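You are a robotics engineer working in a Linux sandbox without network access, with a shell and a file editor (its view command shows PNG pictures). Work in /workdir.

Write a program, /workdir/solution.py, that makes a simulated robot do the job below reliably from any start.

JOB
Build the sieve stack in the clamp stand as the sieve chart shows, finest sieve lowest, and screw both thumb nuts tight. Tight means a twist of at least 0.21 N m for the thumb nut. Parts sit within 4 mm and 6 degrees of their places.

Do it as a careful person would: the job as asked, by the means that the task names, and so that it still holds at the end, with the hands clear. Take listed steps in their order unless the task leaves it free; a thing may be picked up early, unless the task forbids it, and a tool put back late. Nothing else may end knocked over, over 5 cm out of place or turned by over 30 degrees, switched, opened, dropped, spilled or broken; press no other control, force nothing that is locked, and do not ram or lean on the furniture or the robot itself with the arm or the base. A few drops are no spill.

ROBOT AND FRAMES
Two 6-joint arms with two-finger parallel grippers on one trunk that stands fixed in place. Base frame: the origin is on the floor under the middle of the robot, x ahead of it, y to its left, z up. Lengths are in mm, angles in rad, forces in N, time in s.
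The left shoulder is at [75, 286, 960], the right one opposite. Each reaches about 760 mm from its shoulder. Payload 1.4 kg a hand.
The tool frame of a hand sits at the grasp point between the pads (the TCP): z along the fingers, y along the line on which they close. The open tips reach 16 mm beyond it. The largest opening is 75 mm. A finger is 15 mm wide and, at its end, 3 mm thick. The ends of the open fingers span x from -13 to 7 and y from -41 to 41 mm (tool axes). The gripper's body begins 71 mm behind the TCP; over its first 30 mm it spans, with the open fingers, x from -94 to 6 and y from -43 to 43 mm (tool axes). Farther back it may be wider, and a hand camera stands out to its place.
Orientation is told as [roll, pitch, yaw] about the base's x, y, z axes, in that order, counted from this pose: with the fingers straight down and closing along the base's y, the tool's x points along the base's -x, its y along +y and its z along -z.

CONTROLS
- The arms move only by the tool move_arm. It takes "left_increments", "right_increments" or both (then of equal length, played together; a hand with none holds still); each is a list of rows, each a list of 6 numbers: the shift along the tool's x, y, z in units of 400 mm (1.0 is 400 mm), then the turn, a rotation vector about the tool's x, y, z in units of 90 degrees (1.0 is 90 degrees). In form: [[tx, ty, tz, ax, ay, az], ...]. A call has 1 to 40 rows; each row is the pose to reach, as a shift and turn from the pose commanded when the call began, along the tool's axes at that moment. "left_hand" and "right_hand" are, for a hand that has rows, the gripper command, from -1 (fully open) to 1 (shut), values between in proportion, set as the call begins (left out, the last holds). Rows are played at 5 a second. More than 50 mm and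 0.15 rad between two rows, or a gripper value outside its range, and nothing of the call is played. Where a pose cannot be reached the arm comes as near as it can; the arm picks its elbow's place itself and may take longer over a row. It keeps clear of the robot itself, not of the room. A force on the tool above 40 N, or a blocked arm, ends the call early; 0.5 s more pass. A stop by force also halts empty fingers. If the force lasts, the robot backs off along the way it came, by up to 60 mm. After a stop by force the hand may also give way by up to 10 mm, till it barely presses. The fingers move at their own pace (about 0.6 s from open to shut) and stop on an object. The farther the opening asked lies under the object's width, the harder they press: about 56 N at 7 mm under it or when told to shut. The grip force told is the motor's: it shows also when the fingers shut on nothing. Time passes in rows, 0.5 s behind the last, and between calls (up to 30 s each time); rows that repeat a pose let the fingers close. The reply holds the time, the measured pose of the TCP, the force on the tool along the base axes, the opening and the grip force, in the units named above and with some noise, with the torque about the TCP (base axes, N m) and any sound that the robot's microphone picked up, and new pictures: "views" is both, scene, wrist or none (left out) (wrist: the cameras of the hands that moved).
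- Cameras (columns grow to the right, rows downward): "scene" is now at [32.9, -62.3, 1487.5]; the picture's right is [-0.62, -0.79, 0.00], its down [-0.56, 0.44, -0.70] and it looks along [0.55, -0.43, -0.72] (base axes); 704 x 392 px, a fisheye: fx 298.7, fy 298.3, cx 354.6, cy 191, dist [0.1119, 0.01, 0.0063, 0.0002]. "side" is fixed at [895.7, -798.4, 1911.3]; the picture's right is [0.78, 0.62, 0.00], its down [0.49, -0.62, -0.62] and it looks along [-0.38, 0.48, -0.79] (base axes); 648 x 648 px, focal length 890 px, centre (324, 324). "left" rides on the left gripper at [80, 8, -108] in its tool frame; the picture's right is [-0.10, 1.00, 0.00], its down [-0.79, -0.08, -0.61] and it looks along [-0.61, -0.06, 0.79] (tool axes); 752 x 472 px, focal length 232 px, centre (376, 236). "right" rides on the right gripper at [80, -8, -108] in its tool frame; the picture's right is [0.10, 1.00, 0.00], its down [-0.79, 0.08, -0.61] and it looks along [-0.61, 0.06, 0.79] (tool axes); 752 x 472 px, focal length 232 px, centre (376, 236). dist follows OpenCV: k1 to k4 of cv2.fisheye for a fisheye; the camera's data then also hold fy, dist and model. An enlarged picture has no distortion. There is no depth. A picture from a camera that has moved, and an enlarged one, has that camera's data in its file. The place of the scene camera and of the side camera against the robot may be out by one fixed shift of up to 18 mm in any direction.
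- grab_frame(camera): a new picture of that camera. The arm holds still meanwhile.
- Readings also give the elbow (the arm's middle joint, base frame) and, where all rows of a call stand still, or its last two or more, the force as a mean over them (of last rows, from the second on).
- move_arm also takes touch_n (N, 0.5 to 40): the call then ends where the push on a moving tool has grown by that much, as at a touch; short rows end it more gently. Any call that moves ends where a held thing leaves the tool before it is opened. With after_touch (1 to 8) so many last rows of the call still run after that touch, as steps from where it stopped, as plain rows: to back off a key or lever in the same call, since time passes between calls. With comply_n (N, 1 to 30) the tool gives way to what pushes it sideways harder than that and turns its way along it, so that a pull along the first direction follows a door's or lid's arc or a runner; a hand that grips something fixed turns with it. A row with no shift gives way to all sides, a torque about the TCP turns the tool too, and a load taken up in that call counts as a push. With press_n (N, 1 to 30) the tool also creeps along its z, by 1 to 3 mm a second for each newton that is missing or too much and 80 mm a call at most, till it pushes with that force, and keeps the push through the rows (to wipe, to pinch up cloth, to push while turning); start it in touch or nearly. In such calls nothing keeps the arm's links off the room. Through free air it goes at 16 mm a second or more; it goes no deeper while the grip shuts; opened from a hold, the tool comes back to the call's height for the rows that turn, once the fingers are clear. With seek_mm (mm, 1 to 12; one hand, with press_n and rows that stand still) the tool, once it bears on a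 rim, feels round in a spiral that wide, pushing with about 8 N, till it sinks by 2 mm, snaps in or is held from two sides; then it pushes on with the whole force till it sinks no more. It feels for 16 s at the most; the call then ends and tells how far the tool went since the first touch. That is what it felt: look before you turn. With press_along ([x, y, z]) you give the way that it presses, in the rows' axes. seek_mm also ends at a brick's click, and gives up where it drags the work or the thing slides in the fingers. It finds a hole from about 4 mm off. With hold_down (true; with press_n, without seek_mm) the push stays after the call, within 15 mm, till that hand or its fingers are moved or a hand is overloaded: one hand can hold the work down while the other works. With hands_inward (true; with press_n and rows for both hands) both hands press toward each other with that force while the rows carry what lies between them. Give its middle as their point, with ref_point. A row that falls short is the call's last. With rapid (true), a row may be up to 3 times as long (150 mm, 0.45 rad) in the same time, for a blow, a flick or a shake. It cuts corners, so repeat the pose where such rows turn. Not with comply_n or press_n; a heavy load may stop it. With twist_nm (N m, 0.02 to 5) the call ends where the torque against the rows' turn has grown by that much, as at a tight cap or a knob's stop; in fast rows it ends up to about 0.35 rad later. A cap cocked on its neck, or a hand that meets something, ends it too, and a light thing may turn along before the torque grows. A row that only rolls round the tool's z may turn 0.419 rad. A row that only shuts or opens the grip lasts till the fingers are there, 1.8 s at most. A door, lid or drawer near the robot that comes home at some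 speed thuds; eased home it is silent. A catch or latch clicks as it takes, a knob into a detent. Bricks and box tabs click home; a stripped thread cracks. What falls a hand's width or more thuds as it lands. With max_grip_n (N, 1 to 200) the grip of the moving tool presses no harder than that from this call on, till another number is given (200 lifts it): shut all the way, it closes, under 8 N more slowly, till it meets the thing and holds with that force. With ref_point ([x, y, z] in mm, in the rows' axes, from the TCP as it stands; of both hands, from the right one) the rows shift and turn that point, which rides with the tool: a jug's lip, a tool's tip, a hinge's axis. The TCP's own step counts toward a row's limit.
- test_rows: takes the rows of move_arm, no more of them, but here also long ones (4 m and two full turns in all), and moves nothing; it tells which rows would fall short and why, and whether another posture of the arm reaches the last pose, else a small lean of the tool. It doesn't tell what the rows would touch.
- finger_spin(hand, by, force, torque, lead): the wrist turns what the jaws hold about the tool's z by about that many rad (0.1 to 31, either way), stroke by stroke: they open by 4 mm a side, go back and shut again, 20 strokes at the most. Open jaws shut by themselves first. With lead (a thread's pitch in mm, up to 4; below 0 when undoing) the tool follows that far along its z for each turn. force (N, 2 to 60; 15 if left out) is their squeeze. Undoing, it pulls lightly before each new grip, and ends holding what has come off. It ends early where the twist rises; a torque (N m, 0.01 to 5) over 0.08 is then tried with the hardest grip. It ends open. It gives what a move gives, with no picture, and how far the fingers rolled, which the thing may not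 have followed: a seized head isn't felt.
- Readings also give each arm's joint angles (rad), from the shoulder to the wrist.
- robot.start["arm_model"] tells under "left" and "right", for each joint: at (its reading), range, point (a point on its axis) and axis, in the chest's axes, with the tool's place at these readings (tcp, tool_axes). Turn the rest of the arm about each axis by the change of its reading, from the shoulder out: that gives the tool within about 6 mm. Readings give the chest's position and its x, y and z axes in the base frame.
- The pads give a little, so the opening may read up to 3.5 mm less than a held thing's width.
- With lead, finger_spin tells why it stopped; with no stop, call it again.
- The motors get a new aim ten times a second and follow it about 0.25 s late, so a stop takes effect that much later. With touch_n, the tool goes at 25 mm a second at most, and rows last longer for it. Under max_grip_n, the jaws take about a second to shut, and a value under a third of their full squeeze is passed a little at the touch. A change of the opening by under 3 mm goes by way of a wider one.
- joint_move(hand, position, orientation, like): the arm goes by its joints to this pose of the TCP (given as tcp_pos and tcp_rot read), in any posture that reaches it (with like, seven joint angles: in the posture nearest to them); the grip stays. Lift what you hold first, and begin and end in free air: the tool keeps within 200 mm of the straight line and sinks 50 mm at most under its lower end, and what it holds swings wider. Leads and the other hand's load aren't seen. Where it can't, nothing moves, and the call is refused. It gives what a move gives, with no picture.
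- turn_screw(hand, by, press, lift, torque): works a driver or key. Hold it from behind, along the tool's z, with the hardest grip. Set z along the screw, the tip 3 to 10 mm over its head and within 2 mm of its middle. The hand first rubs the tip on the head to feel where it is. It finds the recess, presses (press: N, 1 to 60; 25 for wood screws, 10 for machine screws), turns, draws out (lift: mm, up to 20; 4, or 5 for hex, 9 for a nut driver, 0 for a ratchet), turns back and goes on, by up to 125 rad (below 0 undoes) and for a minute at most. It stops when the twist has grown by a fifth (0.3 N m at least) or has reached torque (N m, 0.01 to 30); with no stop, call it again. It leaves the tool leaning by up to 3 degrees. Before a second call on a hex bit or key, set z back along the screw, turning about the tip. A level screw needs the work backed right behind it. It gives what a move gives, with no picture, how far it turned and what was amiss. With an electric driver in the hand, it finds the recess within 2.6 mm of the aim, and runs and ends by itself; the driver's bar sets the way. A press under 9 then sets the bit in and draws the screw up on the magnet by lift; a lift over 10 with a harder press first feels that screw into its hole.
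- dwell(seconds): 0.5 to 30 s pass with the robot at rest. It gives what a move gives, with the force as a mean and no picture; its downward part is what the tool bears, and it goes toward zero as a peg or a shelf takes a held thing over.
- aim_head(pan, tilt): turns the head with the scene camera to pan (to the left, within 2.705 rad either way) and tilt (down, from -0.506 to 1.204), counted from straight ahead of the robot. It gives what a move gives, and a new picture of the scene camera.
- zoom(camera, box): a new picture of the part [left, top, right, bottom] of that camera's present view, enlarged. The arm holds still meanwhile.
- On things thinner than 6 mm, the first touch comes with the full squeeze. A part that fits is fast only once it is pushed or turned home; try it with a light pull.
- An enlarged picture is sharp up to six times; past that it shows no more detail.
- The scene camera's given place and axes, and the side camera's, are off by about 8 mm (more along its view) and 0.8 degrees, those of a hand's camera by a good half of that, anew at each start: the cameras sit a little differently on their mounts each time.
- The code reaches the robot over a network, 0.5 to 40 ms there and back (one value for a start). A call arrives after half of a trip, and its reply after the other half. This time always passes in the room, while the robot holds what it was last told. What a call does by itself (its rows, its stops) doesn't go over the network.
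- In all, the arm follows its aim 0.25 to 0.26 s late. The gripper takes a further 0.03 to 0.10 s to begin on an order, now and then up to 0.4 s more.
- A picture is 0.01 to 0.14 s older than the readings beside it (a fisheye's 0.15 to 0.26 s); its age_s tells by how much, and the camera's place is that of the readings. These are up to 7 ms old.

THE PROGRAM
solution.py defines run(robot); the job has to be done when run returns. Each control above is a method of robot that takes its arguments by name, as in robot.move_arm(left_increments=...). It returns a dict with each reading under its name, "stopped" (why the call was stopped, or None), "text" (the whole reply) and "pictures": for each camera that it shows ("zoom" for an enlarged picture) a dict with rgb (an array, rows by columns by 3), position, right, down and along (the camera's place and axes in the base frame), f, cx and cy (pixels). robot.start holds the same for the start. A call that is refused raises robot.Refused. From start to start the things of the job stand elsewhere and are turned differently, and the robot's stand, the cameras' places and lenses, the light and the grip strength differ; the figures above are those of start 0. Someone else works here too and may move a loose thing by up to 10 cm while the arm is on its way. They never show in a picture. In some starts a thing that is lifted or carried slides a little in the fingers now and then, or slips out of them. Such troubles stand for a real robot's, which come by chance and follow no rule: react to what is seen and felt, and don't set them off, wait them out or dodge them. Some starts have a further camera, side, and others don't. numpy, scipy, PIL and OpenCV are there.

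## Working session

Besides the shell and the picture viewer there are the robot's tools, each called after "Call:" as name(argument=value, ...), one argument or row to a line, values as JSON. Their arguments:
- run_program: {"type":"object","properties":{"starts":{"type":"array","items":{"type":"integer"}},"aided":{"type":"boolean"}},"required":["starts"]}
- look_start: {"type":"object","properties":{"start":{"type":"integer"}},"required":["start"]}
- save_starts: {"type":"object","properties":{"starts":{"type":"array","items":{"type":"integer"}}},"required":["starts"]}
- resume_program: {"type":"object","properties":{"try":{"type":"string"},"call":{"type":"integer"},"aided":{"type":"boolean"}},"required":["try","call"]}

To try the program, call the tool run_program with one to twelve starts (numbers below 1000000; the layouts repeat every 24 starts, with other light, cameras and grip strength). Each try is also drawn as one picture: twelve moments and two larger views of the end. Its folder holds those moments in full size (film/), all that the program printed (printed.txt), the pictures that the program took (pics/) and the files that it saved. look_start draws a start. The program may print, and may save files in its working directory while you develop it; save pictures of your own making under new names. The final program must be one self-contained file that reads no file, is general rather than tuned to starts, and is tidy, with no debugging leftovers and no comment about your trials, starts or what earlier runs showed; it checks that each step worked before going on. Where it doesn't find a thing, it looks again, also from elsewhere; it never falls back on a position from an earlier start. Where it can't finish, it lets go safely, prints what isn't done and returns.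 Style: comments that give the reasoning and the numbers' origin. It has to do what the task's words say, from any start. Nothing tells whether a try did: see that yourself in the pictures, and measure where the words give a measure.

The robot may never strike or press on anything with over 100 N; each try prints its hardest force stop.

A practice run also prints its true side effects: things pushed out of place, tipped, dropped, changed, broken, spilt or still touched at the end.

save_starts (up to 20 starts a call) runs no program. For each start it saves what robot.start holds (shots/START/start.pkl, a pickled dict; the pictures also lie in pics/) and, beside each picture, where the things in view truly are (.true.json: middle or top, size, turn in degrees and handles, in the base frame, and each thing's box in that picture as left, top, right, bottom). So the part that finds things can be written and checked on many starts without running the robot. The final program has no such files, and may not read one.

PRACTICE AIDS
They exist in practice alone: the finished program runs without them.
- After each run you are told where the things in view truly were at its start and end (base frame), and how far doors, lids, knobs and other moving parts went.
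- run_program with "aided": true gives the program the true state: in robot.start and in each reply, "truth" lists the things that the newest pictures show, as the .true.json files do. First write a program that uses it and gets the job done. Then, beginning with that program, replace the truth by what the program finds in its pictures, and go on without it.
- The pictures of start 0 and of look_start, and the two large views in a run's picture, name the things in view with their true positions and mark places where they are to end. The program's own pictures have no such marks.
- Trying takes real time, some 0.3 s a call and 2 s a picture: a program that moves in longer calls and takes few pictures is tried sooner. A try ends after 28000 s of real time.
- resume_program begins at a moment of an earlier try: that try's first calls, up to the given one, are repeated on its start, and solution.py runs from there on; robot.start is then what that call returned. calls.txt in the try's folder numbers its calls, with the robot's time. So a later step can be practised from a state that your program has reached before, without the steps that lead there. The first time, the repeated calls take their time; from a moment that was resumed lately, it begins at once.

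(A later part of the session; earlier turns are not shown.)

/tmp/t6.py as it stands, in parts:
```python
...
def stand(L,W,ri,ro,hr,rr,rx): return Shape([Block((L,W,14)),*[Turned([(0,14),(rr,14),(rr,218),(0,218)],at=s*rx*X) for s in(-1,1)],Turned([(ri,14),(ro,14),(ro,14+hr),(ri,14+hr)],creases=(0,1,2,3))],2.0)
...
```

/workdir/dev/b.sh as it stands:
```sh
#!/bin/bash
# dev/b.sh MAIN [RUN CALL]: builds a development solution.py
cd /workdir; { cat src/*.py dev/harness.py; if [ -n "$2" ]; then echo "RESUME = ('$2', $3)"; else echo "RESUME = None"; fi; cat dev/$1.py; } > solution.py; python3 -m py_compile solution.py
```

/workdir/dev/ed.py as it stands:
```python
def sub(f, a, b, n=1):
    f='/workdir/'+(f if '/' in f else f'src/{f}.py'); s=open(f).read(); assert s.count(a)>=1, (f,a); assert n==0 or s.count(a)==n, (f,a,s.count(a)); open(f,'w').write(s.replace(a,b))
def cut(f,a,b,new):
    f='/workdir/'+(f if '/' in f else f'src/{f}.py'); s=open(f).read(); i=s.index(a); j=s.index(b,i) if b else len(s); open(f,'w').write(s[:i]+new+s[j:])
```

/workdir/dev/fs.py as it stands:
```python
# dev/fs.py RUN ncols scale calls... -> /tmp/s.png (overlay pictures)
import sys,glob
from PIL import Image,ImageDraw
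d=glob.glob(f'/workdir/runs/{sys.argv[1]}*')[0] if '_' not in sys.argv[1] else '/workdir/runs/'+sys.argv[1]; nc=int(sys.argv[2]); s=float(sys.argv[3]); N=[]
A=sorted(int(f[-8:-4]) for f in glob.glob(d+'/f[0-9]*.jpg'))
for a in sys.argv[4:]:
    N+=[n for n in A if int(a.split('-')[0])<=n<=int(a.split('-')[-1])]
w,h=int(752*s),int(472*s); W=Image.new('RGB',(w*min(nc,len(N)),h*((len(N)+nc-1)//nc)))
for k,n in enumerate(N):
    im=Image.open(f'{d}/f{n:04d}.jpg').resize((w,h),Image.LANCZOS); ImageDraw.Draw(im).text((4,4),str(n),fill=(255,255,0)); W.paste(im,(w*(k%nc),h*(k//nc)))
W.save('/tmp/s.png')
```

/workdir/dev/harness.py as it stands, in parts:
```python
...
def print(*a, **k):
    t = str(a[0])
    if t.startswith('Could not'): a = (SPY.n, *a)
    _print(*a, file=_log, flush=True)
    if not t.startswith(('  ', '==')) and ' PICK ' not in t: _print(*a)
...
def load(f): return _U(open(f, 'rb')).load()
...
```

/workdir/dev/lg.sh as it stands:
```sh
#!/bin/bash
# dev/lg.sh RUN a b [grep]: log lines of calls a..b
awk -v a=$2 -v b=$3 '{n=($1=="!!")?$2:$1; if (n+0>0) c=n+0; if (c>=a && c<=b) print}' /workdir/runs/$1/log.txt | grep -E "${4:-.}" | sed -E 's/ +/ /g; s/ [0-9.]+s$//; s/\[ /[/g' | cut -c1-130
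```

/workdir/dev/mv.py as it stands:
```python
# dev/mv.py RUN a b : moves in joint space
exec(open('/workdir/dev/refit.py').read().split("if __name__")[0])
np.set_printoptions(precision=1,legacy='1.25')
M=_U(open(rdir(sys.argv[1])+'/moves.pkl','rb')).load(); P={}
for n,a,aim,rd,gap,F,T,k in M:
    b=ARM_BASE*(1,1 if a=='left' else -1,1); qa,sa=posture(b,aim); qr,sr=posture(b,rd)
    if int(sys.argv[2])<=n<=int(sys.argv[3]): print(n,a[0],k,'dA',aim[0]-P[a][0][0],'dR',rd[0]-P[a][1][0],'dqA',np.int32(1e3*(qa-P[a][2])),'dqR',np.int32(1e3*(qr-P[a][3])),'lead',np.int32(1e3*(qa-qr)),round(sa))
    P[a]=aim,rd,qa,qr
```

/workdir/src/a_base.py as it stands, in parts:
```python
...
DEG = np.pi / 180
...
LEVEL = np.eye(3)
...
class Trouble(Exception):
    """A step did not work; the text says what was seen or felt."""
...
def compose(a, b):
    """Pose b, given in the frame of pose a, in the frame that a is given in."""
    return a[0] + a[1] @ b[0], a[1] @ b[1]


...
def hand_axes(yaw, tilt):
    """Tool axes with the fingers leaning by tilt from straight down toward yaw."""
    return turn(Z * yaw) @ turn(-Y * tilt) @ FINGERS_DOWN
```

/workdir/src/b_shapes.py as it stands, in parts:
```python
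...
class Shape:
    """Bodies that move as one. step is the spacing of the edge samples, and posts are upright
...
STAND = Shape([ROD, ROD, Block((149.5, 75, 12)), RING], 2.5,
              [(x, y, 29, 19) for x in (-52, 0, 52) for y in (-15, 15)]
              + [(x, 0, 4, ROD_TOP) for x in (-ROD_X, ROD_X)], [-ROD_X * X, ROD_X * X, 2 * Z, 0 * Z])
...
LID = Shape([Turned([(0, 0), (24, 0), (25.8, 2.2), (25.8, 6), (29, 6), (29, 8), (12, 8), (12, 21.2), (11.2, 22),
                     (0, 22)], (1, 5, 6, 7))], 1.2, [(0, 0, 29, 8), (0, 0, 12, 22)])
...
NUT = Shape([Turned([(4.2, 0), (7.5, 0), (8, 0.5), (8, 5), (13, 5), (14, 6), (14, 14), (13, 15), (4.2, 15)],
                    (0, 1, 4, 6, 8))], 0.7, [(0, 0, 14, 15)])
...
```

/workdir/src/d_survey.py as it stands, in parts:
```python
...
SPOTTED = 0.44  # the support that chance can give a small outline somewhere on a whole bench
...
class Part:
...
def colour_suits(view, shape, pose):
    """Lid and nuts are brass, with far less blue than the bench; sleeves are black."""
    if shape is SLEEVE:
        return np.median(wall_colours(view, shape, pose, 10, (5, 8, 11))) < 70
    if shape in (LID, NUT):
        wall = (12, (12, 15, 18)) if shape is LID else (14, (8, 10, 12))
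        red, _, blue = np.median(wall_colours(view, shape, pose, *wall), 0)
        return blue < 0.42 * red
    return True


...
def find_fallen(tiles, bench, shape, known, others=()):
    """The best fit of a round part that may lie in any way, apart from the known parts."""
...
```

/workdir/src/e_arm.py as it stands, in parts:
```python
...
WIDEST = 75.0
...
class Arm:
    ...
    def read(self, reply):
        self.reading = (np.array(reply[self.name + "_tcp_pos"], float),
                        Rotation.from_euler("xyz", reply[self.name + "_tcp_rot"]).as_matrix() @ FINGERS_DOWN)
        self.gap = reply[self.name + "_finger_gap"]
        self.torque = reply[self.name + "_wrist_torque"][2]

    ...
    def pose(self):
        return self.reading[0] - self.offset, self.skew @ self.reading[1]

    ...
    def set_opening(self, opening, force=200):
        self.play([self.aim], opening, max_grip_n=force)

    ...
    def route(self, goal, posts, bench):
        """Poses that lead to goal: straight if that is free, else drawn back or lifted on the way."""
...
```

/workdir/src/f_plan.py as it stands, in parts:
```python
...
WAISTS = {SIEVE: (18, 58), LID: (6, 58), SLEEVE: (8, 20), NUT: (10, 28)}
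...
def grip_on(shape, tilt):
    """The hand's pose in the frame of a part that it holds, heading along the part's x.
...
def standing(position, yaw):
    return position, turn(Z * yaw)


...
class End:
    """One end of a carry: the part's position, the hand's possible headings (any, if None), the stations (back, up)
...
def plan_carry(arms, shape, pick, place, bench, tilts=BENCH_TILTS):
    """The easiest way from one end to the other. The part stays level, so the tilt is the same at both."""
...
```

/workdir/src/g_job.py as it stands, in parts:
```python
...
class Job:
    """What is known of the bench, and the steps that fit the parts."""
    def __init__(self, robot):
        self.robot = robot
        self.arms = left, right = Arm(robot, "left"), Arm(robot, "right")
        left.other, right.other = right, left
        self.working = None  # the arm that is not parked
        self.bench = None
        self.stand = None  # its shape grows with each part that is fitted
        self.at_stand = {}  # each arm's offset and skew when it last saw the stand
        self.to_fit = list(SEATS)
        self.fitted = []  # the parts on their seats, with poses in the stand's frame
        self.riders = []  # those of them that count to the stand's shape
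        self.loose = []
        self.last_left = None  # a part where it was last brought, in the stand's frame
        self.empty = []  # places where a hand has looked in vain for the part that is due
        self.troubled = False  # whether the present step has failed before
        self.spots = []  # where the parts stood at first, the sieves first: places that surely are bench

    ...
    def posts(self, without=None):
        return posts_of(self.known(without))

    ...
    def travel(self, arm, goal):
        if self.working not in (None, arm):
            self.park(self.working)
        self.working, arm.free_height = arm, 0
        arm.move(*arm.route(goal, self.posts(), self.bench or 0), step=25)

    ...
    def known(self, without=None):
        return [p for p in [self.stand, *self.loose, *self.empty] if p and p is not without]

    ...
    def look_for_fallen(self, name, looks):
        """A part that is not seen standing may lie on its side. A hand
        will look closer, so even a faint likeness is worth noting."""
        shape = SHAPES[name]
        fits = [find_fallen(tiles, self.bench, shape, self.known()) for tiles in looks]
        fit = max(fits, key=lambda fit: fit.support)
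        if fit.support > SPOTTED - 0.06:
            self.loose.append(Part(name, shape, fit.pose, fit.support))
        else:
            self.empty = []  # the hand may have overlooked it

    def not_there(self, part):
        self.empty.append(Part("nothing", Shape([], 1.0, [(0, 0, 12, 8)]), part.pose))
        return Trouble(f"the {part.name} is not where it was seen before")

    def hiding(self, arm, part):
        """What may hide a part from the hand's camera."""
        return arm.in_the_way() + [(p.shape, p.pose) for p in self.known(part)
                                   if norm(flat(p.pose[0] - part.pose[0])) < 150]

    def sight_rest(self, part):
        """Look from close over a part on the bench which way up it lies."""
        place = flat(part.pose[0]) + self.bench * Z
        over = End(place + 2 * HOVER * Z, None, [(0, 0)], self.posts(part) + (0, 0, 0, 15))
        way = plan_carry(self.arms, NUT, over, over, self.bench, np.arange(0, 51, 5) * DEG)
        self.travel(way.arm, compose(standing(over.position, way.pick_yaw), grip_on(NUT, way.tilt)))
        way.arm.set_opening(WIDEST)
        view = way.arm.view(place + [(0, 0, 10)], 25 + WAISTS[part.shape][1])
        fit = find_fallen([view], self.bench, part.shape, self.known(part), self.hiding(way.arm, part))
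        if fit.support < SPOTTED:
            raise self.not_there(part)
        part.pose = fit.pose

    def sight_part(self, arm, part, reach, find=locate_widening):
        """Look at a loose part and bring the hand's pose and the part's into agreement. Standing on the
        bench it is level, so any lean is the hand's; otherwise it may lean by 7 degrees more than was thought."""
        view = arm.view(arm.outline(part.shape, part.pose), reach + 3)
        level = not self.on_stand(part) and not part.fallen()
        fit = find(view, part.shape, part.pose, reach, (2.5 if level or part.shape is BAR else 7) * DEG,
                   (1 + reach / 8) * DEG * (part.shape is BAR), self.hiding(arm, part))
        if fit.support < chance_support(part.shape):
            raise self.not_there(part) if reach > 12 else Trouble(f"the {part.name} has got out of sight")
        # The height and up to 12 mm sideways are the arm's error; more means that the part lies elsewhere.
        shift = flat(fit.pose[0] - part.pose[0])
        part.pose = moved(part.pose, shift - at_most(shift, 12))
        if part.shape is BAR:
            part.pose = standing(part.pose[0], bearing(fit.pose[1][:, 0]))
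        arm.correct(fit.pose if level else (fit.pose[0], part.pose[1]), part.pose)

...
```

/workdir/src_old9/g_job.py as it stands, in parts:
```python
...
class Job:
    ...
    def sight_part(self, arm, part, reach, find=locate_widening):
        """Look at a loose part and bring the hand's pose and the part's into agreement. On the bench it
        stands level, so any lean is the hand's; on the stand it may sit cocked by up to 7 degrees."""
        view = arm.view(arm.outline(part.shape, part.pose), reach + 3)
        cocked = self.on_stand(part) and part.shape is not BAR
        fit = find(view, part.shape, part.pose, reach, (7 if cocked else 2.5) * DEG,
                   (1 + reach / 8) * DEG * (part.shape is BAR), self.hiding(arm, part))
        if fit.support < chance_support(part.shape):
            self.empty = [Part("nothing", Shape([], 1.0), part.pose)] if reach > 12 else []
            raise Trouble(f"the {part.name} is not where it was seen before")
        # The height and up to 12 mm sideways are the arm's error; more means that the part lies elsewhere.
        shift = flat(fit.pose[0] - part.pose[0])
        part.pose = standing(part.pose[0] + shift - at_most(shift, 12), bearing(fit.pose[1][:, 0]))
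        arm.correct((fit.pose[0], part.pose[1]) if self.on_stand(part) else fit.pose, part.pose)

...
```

Call:
run_program(
  starts=[192,193,197,200,205],
  aided=true,
)

```text
start 192: the program ran to its end; ended at 141 s after 82 calls; force stops 0; side effects: none; picture: runs/043_start192/film.png
truly, at the start (base frame, mm): sieve pan middle [571.0, 13.0, 790.0], turned -97.0 degrees; test sieve middle [424.0, 1.0, 790.0], turned -14.0 degrees; test sieve middle [468.0, -374.0, 790.0], turned -65.0 degrees; test sieve middle [527.0, 103.0, 790.0], turned -38.0 degrees; test sieve middle [457.0, -93.0, 790.0], turned -123.0 degrees; test sieve middle [560.0, -290.0, 790.0], turned -87.0 degrees; test sieve middle [417.0, 94.0, 790.0], turned -76.0 degrees; sieve lid middle [449.0, -494.0, 786.0], turned 25.0 degrees; clamp bar middle [396.0, -223.0, 781.0], turned -85.0 degrees; spacer sleeve middle [403.0, -387.0, 783.0], turned -10.0 degrees; spacer sleeve middle [494.0, -4.0, 783.0], turned -66.0 degrees; thumb nut middle [491.0, -290.0, 782.0], turned -104.0 degrees; thumb nut middle [598.0, -370.0, 782.0], turned -17.0 degrees; clamp stand middle [565.0, -140.0, 898.0], turned -90.0 degrees
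truly, at the end (base frame, mm): sieve pan middle [571.0, 13.0, 790.0], turned -97.0 degrees; test sieve middle [424.0, 1.0, 790.0], turned -14.0 degrees; test sieve middle [468.0, -374.0, 790.0], turned -65.0 degrees; test sieve middle [527.0, 103.0, 790.0], turned -38.0 degrees; test sieve middle [457.0, -93.0, 790.0], turned -123.0 degrees; test sieve middle [560.0, -290.0, 790.0], turned -87.0 degrees; test sieve middle [417.0, 94.0, 790.0], turned -76.0 degrees; sieve lid middle [449.0, -494.0, 786.0], turned 25.0 degrees; clamp bar middle [396.0, -223.0, 781.0], turned -85.0 degrees; spacer sleeve middle [416.0, -390.0, 783.0], turned -9.0 degrees; spacer sleeve middle [494.0, -4.0, 783.0], turned -66.0 degrees; thumb nut middle [499.0, -290.0, 782.0], turned -104.0 degrees; thumb nut middle [598.0, -370.0, 782.0], turned -17.0 degrees
truly, parts that move: low spot switch turns from -18 (shut) to 18 (open) degrees: 18 at the start, 18 to 18 on the way, 18 at the end
skip nut TypeError("unsupported operand type(s) for +: 'NoneType' and 'float'")
skip sleeve TypeError("unsupported operand type(s) for +: 'NoneType' and 'float'")
calls 82 t 140.6 wall 187 {'move_arm': (57, 60), 'aim_head': (1, 2), 'zoom': (24, 28)}

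start 193: the program ran to its end; ended at 299 s after 161 calls; force stops 0; side effects: none; picture: runs/043_start193/film.png
truly, at the start (base frame, mm): sieve pan middle [481.0, 47.0, 790.0], turned 166.0 degrees; test sieve middle [371.0, 44.0, 790.0], turned -99.0 degrees; test sieve middle [491.0, -449.0, 790.0], turned 13.0 degrees; test sieve middle [473.0, 148.0, 790.0], turned -100.0 degrees; test sieve middle [372.0, -36.0, 790.0], turned -94.0 degrees; test sieve middle [503.0, -340.0, 790.0], turned 129.0 degrees; test sieve middle [367.0, 131.0, 790.0], turned -73.0 degrees; sieve lid middle [384.0, -302.0, 786.0], turned 134.0 degrees; clamp bar middle [362.0, -163.0, 781.0], turned -90.0 degrees; spacer sleeve middle [448.0, -73.0, 783.0], turned -90.0 degrees; spacer sleeve middle [430.0, -121.0, 783.0], turned -134.0 degrees; thumb nut middle [362.0, -393.0, 782.0], turned 28.0 degrees; thumb nut middle [412.0, -173.0, 782.0], turned 162.0 degrees; clamp stand middle [515.0, -90.0, 898.0], turned -90.0 degrees; sieve chart middle [640.0, -215.0, 803.0], turned -90.0 degrees
truly, at the end (base frame, mm): sieve pan middle [481.0, 47.0, 790.0], turned 166.0 degrees; test sieve middle [371.0, 44.0, 790.0], turned -99.0 degrees; test sieve middle [491.0, -449.0, 790.0], turned 13.0 degrees; test sieve middle [473.0, 148.0, 790.0], turned -100.0 degrees; test sieve middle [372.0, -36.0, 790.0], turned -94.0 degrees; test sieve middle [503.0, -340.0, 790.0], turned 129.0 degrees; test sieve middle [367.0, 131.0, 790.0], turned -73.0 degrees; sieve lid middle [384.0, -302.0, 786.0], turned 134.0 degrees; clamp bar middle [362.0, -163.0, 781.0], turned -89.0 degrees; spacer sleeve middle [448.0, -73.0, 783.0], turned -90.0 degrees;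 spacer sleeve middle [442.0, -115.0, 783.0], turned -133.0 degrees; thumb nut middle [378.0, -394.0, 782.0], turned -147.0 degrees; thumb nut middle [412.0, -173.0, 782.0], turned 162.0 degrees
truly, parts that move: low spot switch turns from -18 (shut) to 18 (open) degrees: 18 at the start, 18 to 18 on the way, 18 at the end
39 DROPPED nut 100 [ 366.2 -383.8  781.4]
39 Could not stand up: dropped.
nut True 128
skip sleeve TypeError("unsupported operand type(s) for +: 'NoneType' and 'float'")
calls 161 t 299.5 wall 329 {'move_arm': (109, 126), 'aim_head': (2, 3), 'zoom': (50, 46)}

start 197: the program ran to its end; ended at 319 s after 142 calls; force stops 0; side effects: none; picture: runs/043_start197/film.png
truly, at the start (base frame, mm): sieve pan middle [473.0, 147.0, 790.0], turned -14.0 degrees; test sieve middle [323.0, 139.0, 790.0], turned 2.0 degrees; test sieve middle [420.0, -257.0, 790.0], turned -109.0 degrees; test sieve middle [408.0, 237.0, 790.0], turned 23.0 degrees; test sieve middle [348.0, 47.0, 790.0], turned -70.0 degrees; test sieve middle [470.0, -136.0, 790.0], turned -92.0 degrees; test sieve middle [310.0, 231.0, 790.0], turned -132.0 degrees; sieve lid middle [321.0, -207.0, 786.0], turned 28.0 degrees; clamp bar middle [315.0, -78.0, 781.0], turned -90.0 degrees; spacer sleeve middle [481.0, 254.0, 783.0], turned 93.0 degrees; spacer sleeve middle [326.0, -282.0, 783.0], turned 143.0 degrees; thumb nut middle [369.0, -112.0, 782.0], turned -101.0 degrees; thumb nut middle [393.0, -187.0, 782.0], turned 72.0 degrees; clamp stand middle [465.0, 10.0, 898.0], turned -90.0 degrees; sieve chart middle [584.0, -84.0, 803.0], turned -92.0 degrees
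truly, at the end (base frame, mm): sieve pan middle [473.0, 147.0, 790.0], turned -14.0 degrees; test sieve middle [323.0, 139.0, 790.0], turned 2.0 degrees; test sieve middle [420.0, -257.0, 790.0], turned -109.0 degrees; test sieve middle [408.0, 237.0, 790.0], turned 23.0 degrees; test sieve middle [348.0, 47.0, 790.0], turned -70.0 degrees; test sieve middle [470.0, -136.0, 790.0], turned -92.0 degrees; test sieve middle [310.0, 231.0, 790.0], turned -132.0 degrees; sieve lid middle [321.0, -207.0, 786.0], turned 28.0 degrees; clamp bar middle [315.0, -78.0, 781.0], turned -90.0 degrees; spacer sleeve middle [481.0, 254.0, 783.0], turned 93.0 degrees; spacer sleeve middle [355.0, -259.0, 784.0], turned 20.0 degrees; thumb nut middle [369.0, -112.0, 782.0], turned -101.0 degrees; thumb nut middle [403.0, -184.0, 782.0], turned 72.0 degrees
truly, parts that move: low spot switch turns from -18 (shut) to 18 (open) degrees: 18 at the start, 18 to 18 on the way, 18 at the end
skip nut TypeError("unsupported operand type(s) for +: 'NoneType' and 'float'")
67 DROPPED sleeve 90 [ 320.7 -292.1  778. ]
67 Could not stand up: dropped.
91 Could not stand up: the right arm has no free way.
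115 Could not stand up: the right arm has no free way.
139 Could not stand up: the right arm has no free way.
sleeve False 139
calls 142 t 319.0 wall 374 {'move_arm': (75, 112), 'aim_head': (4, 6), 'zoom': (63, 70)}

start 200: the program ran to its end; ended at 141 s after 81 calls; force stops 0; side effects: none; picture: runs/043_start200/film.png
truly, at the start (base frame, mm): sieve pan middle [560.0, 35.0, 790.0], turned -84.0 degrees; test sieve middle [388.0, 47.0, 790.0], turned -97.0 degrees; test sieve middle [398.0, -360.0, 790.0], turned 124.0 degrees; test sieve middle [523.0, 121.0, 790.0], turned 101.0 degrees; test sieve middle [410.0, -36.0, 790.0], turned -98.0 degrees; test sieve middle [508.0, -215.0, 790.0], turned 163.0 degrees; test sieve middle [380.0, 138.0, 790.0], turned -80.0 degrees; sieve lid middle [417.0, -264.0, 786.0], turned -160.0 degrees; clamp bar middle [342.0, -223.0, 781.0], turned -87.0 degrees; spacer sleeve middle [429.0, -140.0, 783.0], turned -123.0 degrees; spacer sleeve middle [459.0, 42.0, 783.0], turned 54.0 degrees; thumb nut middle [531.0, -328.0, 782.0], turned -40.0 degrees; thumb nut middle [490.0, -428.0, 782.0], turned -129.0 degrees; clamp stand middle [515.0, -90.0, 898.0], turned -90.0 degrees; sieve chart middle [634.0, -219.0, 803.0], turned -94.0 degrees
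truly, at the end (base frame, mm): sieve pan middle [560.0, 35.0, 790.0], turned -84.0 degrees; test sieve middle [388.0, 47.0, 790.0], turned -97.0 degrees; test sieve middle [398.0, -360.0, 790.0], turned 124.0 degrees; test sieve middle [523.0, 121.0, 790.0], turned 101.0 degrees; test sieve middle [410.0, -36.0, 790.0], turned -98.0 degrees; test sieve middle [508.0, -215.0, 790.0], turned 163.0 degrees; test sieve middle [380.0, 138.0, 790.0], turned -80.0 degrees; sieve lid middle [417.0, -264.0, 786.0], turned -160.0 degrees; clamp bar middle [342.0, -223.0, 781.0], turned -87.0 degrees; spacer sleeve middle [441.0, -136.0, 783.0], turned -124.0 degrees; spacer sleeve middle [459.0, 42.0, 783.0], turned 54.0 degrees; thumb nut middle [539.0, -329.0, 782.0], turned -40.0 degrees; thumb nut middle [490.0, -428.0, 782.0], turned -129.0 degrees
truly, parts that move: low spot switch turns from -18 (shut) to 18 (open) degrees: 18 at the start, 18 to 18 on the way, 18 at the end
skip nut TypeError("unsupported operand type(s) for +: 'NoneType' and 'float'")
skip sleeve TypeError("unsupported operand type(s) for +: 'NoneType' and 'float'")
calls 81 t 141.2 wall 176 {'move_arm': (56, 61), 'aim_head': (1, 3), 'zoom': (24, 28)}

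start 205: the program ran to its end; ended at 427 s after 166 calls; force stops 0; side effects: none; picture: runs/043_start205/film.png
truly, at the start (base frame, mm): sieve pan middle [493.0, 47.0, 790.0], turned -96.0 degrees; test sieve middle [405.0, 48.0, 790.0], turned -87.0 degrees; test sieve middle [476.0, -316.0, 790.0], turned -86.0 degrees; test sieve middle [475.0, 136.0, 790.0], turned -98.0 degrees; test sieve middle [328.0, -40.0, 790.0], turned -101.0 degrees; test sieve middle [446.0, -221.0, 790.0], turned -79.0 degrees; test sieve middle [347.0, 140.0, 790.0], turned -92.0 degrees; sieve lid middle [409.0, -451.0, 786.0], turned 53.0 degrees; clamp bar middle [311.0, -196.0, 781.0], turned -94.0 degrees; spacer sleeve middle [370.0, -115.0, 783.0], turned 1.0 degrees; spacer sleeve middle [406.0, -358.0, 783.0], turned 84.0 degrees; thumb nut middle [340.0, -332.0, 782.0], turned 86.0 degrees; thumb nut middle [317.0, -386.0, 782.0], turned -33.0 degrees; clamp stand middle [465.0, -90.0, 898.0], turned -90.0 degrees; sieve chart middle [593.0, -179.0, 803.0], turned -91.0 degrees
truly, at the end (base frame, mm): sieve pan middle [493.0, 47.0, 790.0], turned -96.0 degrees; test sieve middle [405.0, 48.0, 790.0], turned -87.0 degrees; test sieve middle [476.0, -316.0, 790.0], turned -86.0 degrees; test sieve middle [475.0, 136.0, 790.0], turned -98.0 degrees; test sieve middle [328.0, -40.0, 790.0], turned -101.0 degrees; test sieve middle [446.0, -221.0, 790.0], turned -79.0 degrees; test sieve middle [347.0, 140.0, 790.0], turned -92.0 degrees; sieve lid middle [405.0, -466.0, 786.0], turned -10.0 degrees; clamp bar middle [311.0, -196.0, 781.0], turned -94.0 degrees; spacer sleeve middle [370.0, -115.0, 783.0], turned 1.0 degrees; spacer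 sleeve middle [406.0, -358.0, 783.0], turned 84.0 degrees; thumb nut middle [340.0, -243.0, 782.0], turned -5.0 degrees; thumb nut middle [317.0, -386.0, 782.0], turned -33.0 degrees
truly, parts that move: low spot switch turns from -18 (shut) to 18 (open) degrees: 18 at the start, 18 to 18 on the way, 18 at the end; high spot switch turns from -18 (shut) to 18 (open) degrees: 18 at the start, 18 to 18 on the way, 18 at the end; light bar switch turns from -18 (shut) to 18 (open) degrees: 18 at the start, 18 to 18 on the way, 18 at the end
38 DROPPED nut 100 [ 359.3 -268.5  786.8]
38 Could not stand up: dropped.
nut True 63
79 DROPPED lid 80 [ 406.9 -441.8  786.8]
79 Could not stand up: dropped.
101 Could not stand up: the lid is not where it was seen before.
132 Could not stand up: the right arm has no free way.
163 Could not stand up: the right arm has no free way.
lid False 163
calls 166 t 426.6 wall 543 {'move_arm': (66, 135), 'aim_head': (5, 8), 'zoom': (95, 102)}
```

```bash
cd /workdir; dev/lg.sh 043_start193 60 126 "ff|REST|TURN|NUT|lowered" | sed 's/array//g'; for r in 197 205; do dev/lg.sh 043_start$r 80 133 "ff|FALLEN|REST|TURN" | head -7| sed 's/array//g'; done; python3 dev/fs.py 043_start205 1 0.5 101
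```

```text
 61 ff 1 s0.60 (([412.7, -160.9, 781.5]), 0)
 61 REST nut [412.7 -160.9 781.5] lean 0 az -18 ([412.0, -173.0, 782.0], 0)
 64 ff 1 s0.68 (([340.7, -308. , 796.8]), 178)
 64 REST nut [340.7 -308. 796.8] lean 178 az 124 ([343.0, -324.0, 782.0], 180)
 64 TURN right z [4. 4.4 -8.1] slope -2 to [366.2 -383.8 781.4] z [0.6 -7.4 -6.7] lean 96
 67 NUT r25 s0.62 d [6. 5.1 6.8] a [1.7 -0. -0. ]
 69 NUT r7 s0.64 d [-0.2 0.7 -1.3] a [1.7 0.3 -0. ]
 71 NUT r5 s0.61 d [0.1 -1.9 -0.2] a [1.5 -0.3 -0. ]
 76 NUT r5 s0.60 d [0.2 -0.7 0.2] a [1.6 -0.3 -0. ]
 80 NUT r6 s0.66 d [1.3 0.8 -0.6] a [1.7 -0.1 -0. ]
 91 lowered [1.1 -6.3 19.1] cmd [-1.1 -0.5 -1.3]
 96 ff 1 s0.59 (([366.1, -375.4, 795.9]), 92)
 96 REST nut [366.1 -375.4 795.9] lean 92 az -86 ([375.0, -398.0, 789.0], 90)
 96 TURN right z [-0.4 6.6 -7.5] slope 0 to [366.2 -383.8 781.4] z [0.6 -7.4 -6.7] lean 3
 99 NUT r25 s0.67 d [4.4 4. 9.3] a [1.8 0.1 0.1]
 101 NUT r7 s0.69 d [0.7 0.5 -0.3] a [1.7 0.1 0.5]
 103 NUT r5 s0.75 d [0.3 -1.9 -0.1] a [1.6 0.1 0.4]
 106 NUT r5 s0.70 d [-0.3 -0.3 -0.3] a [1.6 0.1 0.5]
 110 NUT r6 s0.73 d [2.4 1.7 0.6] a [2.2 0.1 0.4]
 123 lowered [-0.1 -4.9 10.8] cmd [-1.6 -0.9 -2.5]
 90 ff 1 s0.71 (([467.8, 245.1, 778.3]), 2)
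 90 REST sleeve [467.8 245.1 778.3] lean 2 az 24 ([481.0, 254.0, 783.0], 0)
 114 ff 1 s0.71 (([467.2, 245.2, 778.2]), 1)
 114 REST sleeve [467.2 245.2 778.2] lean 1 az 19 ([481.0, 254.0, 783.0], 0)
 101 ff 1 s0.43 (([411.6, -470.6, 787.2]), 1)
 132 ff 8 s0.49 (([626.7, -147.3, 811.3]), 141)
 132 ff 4 s0.27 (([470.3, 50.1, 811.5]), 140)
 132 ff 4 s0.54 (([636.3, -133.5, 811.5]), 149)
 132 FALLEN? [(([636.3, -133.5, 811.5]), 149, 0.54)]
```

View /tmp/s.png

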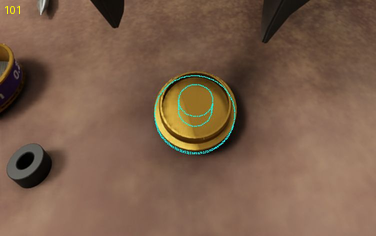

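```bash
cd /workdir; cat > /tmp/t5.py <<'E'
exec(open('/workdir/dev/v.py').read())
class R: pass
R.start=pickle.load(open(f'/workdir/shots/5/start.pkl','rb'))
J=Job(R); J.bench=778; J.stand=Part('stand',STAND,standing(np.array([452,1,778.]),np.pi/2)); a=J.arms[1]
for x in (260,300,342,400,500,600,680):
  o=[]
  for y in (-560,-460,-360,-268,-180,-100):
    for b in J.arms: b.reading=(J.stand.pose[0]-150*X+150*Z,hand_axes(0,50*DEG)) if 0 else (np.array([170,450*b.side,1000.]),hand_axes(54*DEG*b.side,0))
    over=End(np.array([x,y,868.]),None,[(0,0)],J.posts()+(0,0,0,15)); w=plan_carry(J.arms,NUT,over,over,778,np.arange(0,51,5)*DEG)
    g=compose(standing(over.position,w.pick_yaw),grip_on(NUT,w.tilt))
    try: r=len(w.arm.route(g,J.posts(),778))
    except Trouble: r='X'
    o.append(f'{w.arm.name[0]}{w.tilt/DEG:.0f}/{w.pick_yaw/DEG:.0f}:{w.ease:.0f}:{r}')
  print(x,*o)
E
export OMP_NUM_THREADS=1 OPENBLAS_NUM_THREADS=1; python3 /tmp/t5.py; dev/lg.sh 043_start197 86 92; sed -n '88,93p' runs/043_start197/calls.txt; python3 dev/mv.py 043_start197 86 92 | cut -c1-100
```

```text
260 r15/-52:14:1 r15/-39:14:1 r15/-17:14:2 r15/9:14:2 r15/31:14:3 l15/-63:14:1
300 r15/-47:14:1 r15/-34:14:1 r15/-14:14:1 r15/8:14:3 r15/27:14:3 l15/-59:14:1
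342 r15/-43:14:1 r15/-30:14:1 r15/-12:14:1 r15/6:14:1 r15/23:14:1 r15/35:14:1
400 r15/-37:14:1 r15/-25:14:1 r15/-10:14:1 r15/5:14:1 r15/19:14:1 r35/30:10:1
500 r20/-31:13:1 r15/-20:14:1 r15/-8:14:1 r15/4:14:1 r15/15:14:1 r15/-11:10:2
600 r40/-26:9:1 r35/-17:10:1 r30/-6:11:1 r30/3:11:1 r30/13:11:1 r35/20:10:1
680 r50/-23:-6:1 r50/-14:7:1 r45/-6:8:1 r45/3:8:1 r45/11:8:1 r50/18:7:1
 86 STAND r10 s0.69 d [-0.2 -0.1 -0.1] a [0.1 0.1 -0. ]
 86 survey 13 of 13 bench 778.0 [457. 5.3 778. ]
 90 ff 1 s0.71 (array([467.8, 245.1, 778.3]), 2)
 90 REST sleeve [467.8 245.1 778.3] lean 2 az 24 ([481.0, 254.0, 783.0], 0)
91 Could not stand up: the right arm has no free way.
88 183.6 s move_arm
89 184.3 s move_arm
90 184.4 s zoom
91 191.0 s move_arm
92 192.0 s move_arm
93 192.9 s move_arm
87 r (21, 0.0) dA [-142.6 -456.4   71.9] dR [-140.3 -455.6   71.6] dqA [-2073  -334   -86   932   77
88 l (17, 0.0) dA [ 322.6 -193.  -115. ] dR [ 316.9 -192.9 -112.8] dqA [-1028   741  -454  -556   -2
89 l (1, 0.1) dA [0. 0. 0.] dR [ 0.5  0.1 -0.1] dqA [0 0 0 0 0 0] dqR [ 0  2 -2  0  0  0] lead [ 1  
91 l (17, 0.1) dA [-322.9  193.6  115.8] dR [-319.8  193.3  114.6] dqA [1031 -741  451  558   27  -3
92 r (2, 0.1) dA [4.5 2.2 0.2] dR [1.6 1.6 0.4] dqA [ 4  1 -2 -1 19 20] dqR [ 8  2 -2  4  2  6] lead
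```

```bash
cd /workdir; python3 - <<'E'
exec(open('/workdir/dev/ed.py').read())
sub('d_survey','''        wall = (12, (12, 15, 18)) if shape is LID else (14, (8, 10, 12))
''','''        wall = (14, (8, 10, 12)) if shape is NUT else (12, (12, 15, 18)) if pose[1][2, 2] > 0 else (25.8, (3, 4, 5))
''')
cut('g_job','    def not_there(','    def hiding(','')
sub('g_job','''            raise self.not_there(part) if reach > 12 else Trouble(f"the {part.name} has got out of sight")
''','''            raise Trouble(f"the {part.name} is not where it was seen before")
''')
cut('g_job','''        way = plan_carry(self.arms, NUT, over''','''    def sight_part''','''        way = plan_carry(self.arms, NUT, over, over, self.bench, np.arange(0, 51, 5) * DEG)
        try:
            self.travel(way.arm, compose(standing(over.position, way.pick_yaw), grip_on(NUT, way.tilt)))
            way.arm.set_opening(WIDEST)
            view = way.arm.view(place + [(0, 0, 10)], 25 + WAISTS[part.shape][1])
            fit = find_fallen([view], self.bench, part.shape, self.known(part), self.hiding(way.arm, part))
            if fit.support < SPOTTED:
                raise Trouble(f"what looked like the {part.name} is something else")
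        except Trouble:
            # The place is passed over, but only for a while, as the hand may be wrong too.
            self.empty = [*self.empty[-2:], Part("nothing", Shape([], 1.0, [(0, 0, 12, 8)]), (place, LEVEL))]
            raise
        part.pose = fit.pose

''')
sub('g_job','''            self.empty = []  # the hand may have overlooked it''','''            self.empty = []''')
E
dev/b.sh m7
```

```text
(no output)
```

Call:
run_program(
  starts=[197,205],
  aided=true,
)

```text
start 197: the program ran to its end; ended at 427 s after 173 calls; force stops 0; side effects: none; picture: runs/044_start197/film.png
truly, at the start (base frame, mm): sieve pan middle [473.0, 147.0, 790.0], turned -14.0 degrees; test sieve middle [323.0, 139.0, 790.0], turned 2.0 degrees; test sieve middle [420.0, -257.0, 790.0], turned -109.0 degrees; test sieve middle [408.0, 237.0, 790.0], turned 23.0 degrees; test sieve middle [348.0, 47.0, 790.0], turned -70.0 degrees; test sieve middle [470.0, -136.0, 790.0], turned -92.0 degrees; test sieve middle [310.0, 231.0, 790.0], turned -132.0 degrees; sieve lid middle [321.0, -207.0, 786.0], turned 28.0 degrees; clamp bar middle [315.0, -78.0, 781.0], turned -90.0 degrees; spacer sleeve middle [481.0, 254.0, 783.0], turned 93.0 degrees; spacer sleeve middle [326.0, -282.0, 783.0], turned 143.0 degrees; thumb nut middle [369.0, -112.0, 782.0], turned -101.0 degrees; thumb nut middle [393.0, -187.0, 782.0], turned 72.0 degrees; clamp stand middle [465.0, 10.0, 898.0], turned -90.0 degrees; sieve chart middle [584.0, -84.0, 803.0], turned -92.0 degrees
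truly, at the end (base frame, mm): sieve pan middle [473.0, 147.0, 790.0], turned -14.0 degrees; test sieve middle [323.0, 139.0, 790.0], turned 2.0 degrees; test sieve middle [420.0, -257.0, 790.0], turned -109.0 degrees; test sieve middle [408.0, 237.0, 790.0], turned 23.0 degrees; test sieve middle [348.0, 47.0, 790.0], turned -70.0 degrees; test sieve middle [470.0, -136.0, 790.0], turned -92.0 degrees; test sieve middle [310.0, 231.0, 790.0], turned -132.0 degrees; sieve lid middle [321.0, -207.0, 786.0], turned 28.0 degrees; clamp bar middle [315.0, -78.0, 781.0], turned -90.0 degrees; spacer sleeve middle [481.0, 254.0, 783.0], turned 93.0 degrees; spacer sleeve middle [379.0, -240.0, 784.0], turned 164.0 degrees; thumb nut middle [369.0, -112.0, 782.0], turned -101.0 degrees; thumb nut middle [403.0, -184.0, 782.0], turned 71.0 degrees
truly, parts that move: low spot switch turns from -18 (shut) to 18 (open) degrees: 18 at the start, 18 to 18 on the way, 18 at the end; light bar switch turns from -18 (shut) to 18 (open) degrees: 18 at the start, 18 to 18 on the way, 18 at the end
skip nut TypeError("unsupported operand type(s) for +: 'NoneType' and 'float'")
68 DROPPED sleeve 90 [ 320.7 -292.1  777.9]
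68 Could not stand up: dropped.
107 Could not stand up: the sleeve has fallen over where no hand can turn it up.
131 Could not stand up: the right arm has no free way.
170 Could not stand up: the sleeve has fallen over where no hand can turn it up.
sleeve False 170
calls 173 t 427.4 wall 450 {'move_arm': (84, 135), 'aim_head': (4, 5), 'zoom': (85, 85)}

start 205: the program ran to its end; ended at 282 s after 137 calls; force stops 0; side effects: none; picture: runs/044_start205/film.png
truly, at the start (base frame, mm): sieve pan middle [493.0, 47.0, 790.0], turned -96.0 degrees; test sieve middle [405.0, 48.0, 790.0], turned -87.0 degrees; test sieve middle [476.0, -316.0, 790.0], turned -86.0 degrees; test sieve middle [475.0, 136.0, 790.0], turned -98.0 degrees; test sieve middle [328.0, -40.0, 790.0], turned -101.0 degrees; test sieve middle [446.0, -221.0, 790.0], turned -79.0 degrees; test sieve middle [347.0, 140.0, 790.0], turned -92.0 degrees; sieve lid middle [409.0, -451.0, 786.0], turned 53.0 degrees; clamp bar middle [311.0, -196.0, 781.0], turned -94.0 degrees; spacer sleeve middle [370.0, -115.0, 783.0], turned 1.0 degrees; spacer sleeve middle [406.0, -358.0, 783.0], turned 84.0 degrees; thumb nut middle [340.0, -332.0, 782.0], turned 86.0 degrees; thumb nut middle [317.0, -386.0, 782.0], turned -33.0 degrees; clamp stand middle [465.0, -90.0, 898.0], turned -90.0 degrees; sieve chart middle [593.0, -179.0, 803.0], turned -91.0 degrees
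truly, at the end (base frame, mm): sieve pan middle [493.0, 47.0, 790.0], turned -96.0 degrees; test sieve middle [405.0, 48.0, 790.0], turned -87.0 degrees; test sieve middle [476.0, -316.0, 790.0], turned -86.0 degrees; test sieve middle [475.0, 136.0, 790.0], turned -98.0 degrees; test sieve middle [328.0, -40.0, 790.0], turned -101.0 degrees; test sieve middle [446.0, -221.0, 790.0], turned -79.0 degrees; test sieve middle [347.0, 140.0, 790.0], turned -92.0 degrees; sieve lid middle [409.0, -451.0, 786.0], turned 53.0 degrees; clamp bar middle [311.0, -196.0, 781.0], turned -94.0 degrees; spacer sleeve middle [370.0, -115.0, 783.0], turned 1.0 degrees; spacer sleeve middle [412.0, -360.0, 783.0], turned 85.0 degrees; thumb nut middle [358.0, -283.0, 782.0], turned 41.0 degrees; thumb nut middle [317.0, -386.0, 782.0], turned -33.0 degrees
truly, parts that move: low spot switch turns from -18 (shut) to 18 (open) degrees: 18 at the start, 18 to 18 on the way, 18 at the end; light bar switch turns from -18 (shut) to 18 (open) degrees: 18 at the start, 18 to 18 on the way, 18 at the end
39 DROPPED nut 80 [ 359.4 -268.5  786.9]
39 Could not stand up: dropped.
nut True 106
skip sleeve TypeError("unsupported operand type(s) for +: 'NoneType' and 'float'")
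calls 137 t 281.9 wall 301 {'move_arm': (81, 106), 'aim_head': (2, 3), 'zoom': (54, 48)}
```

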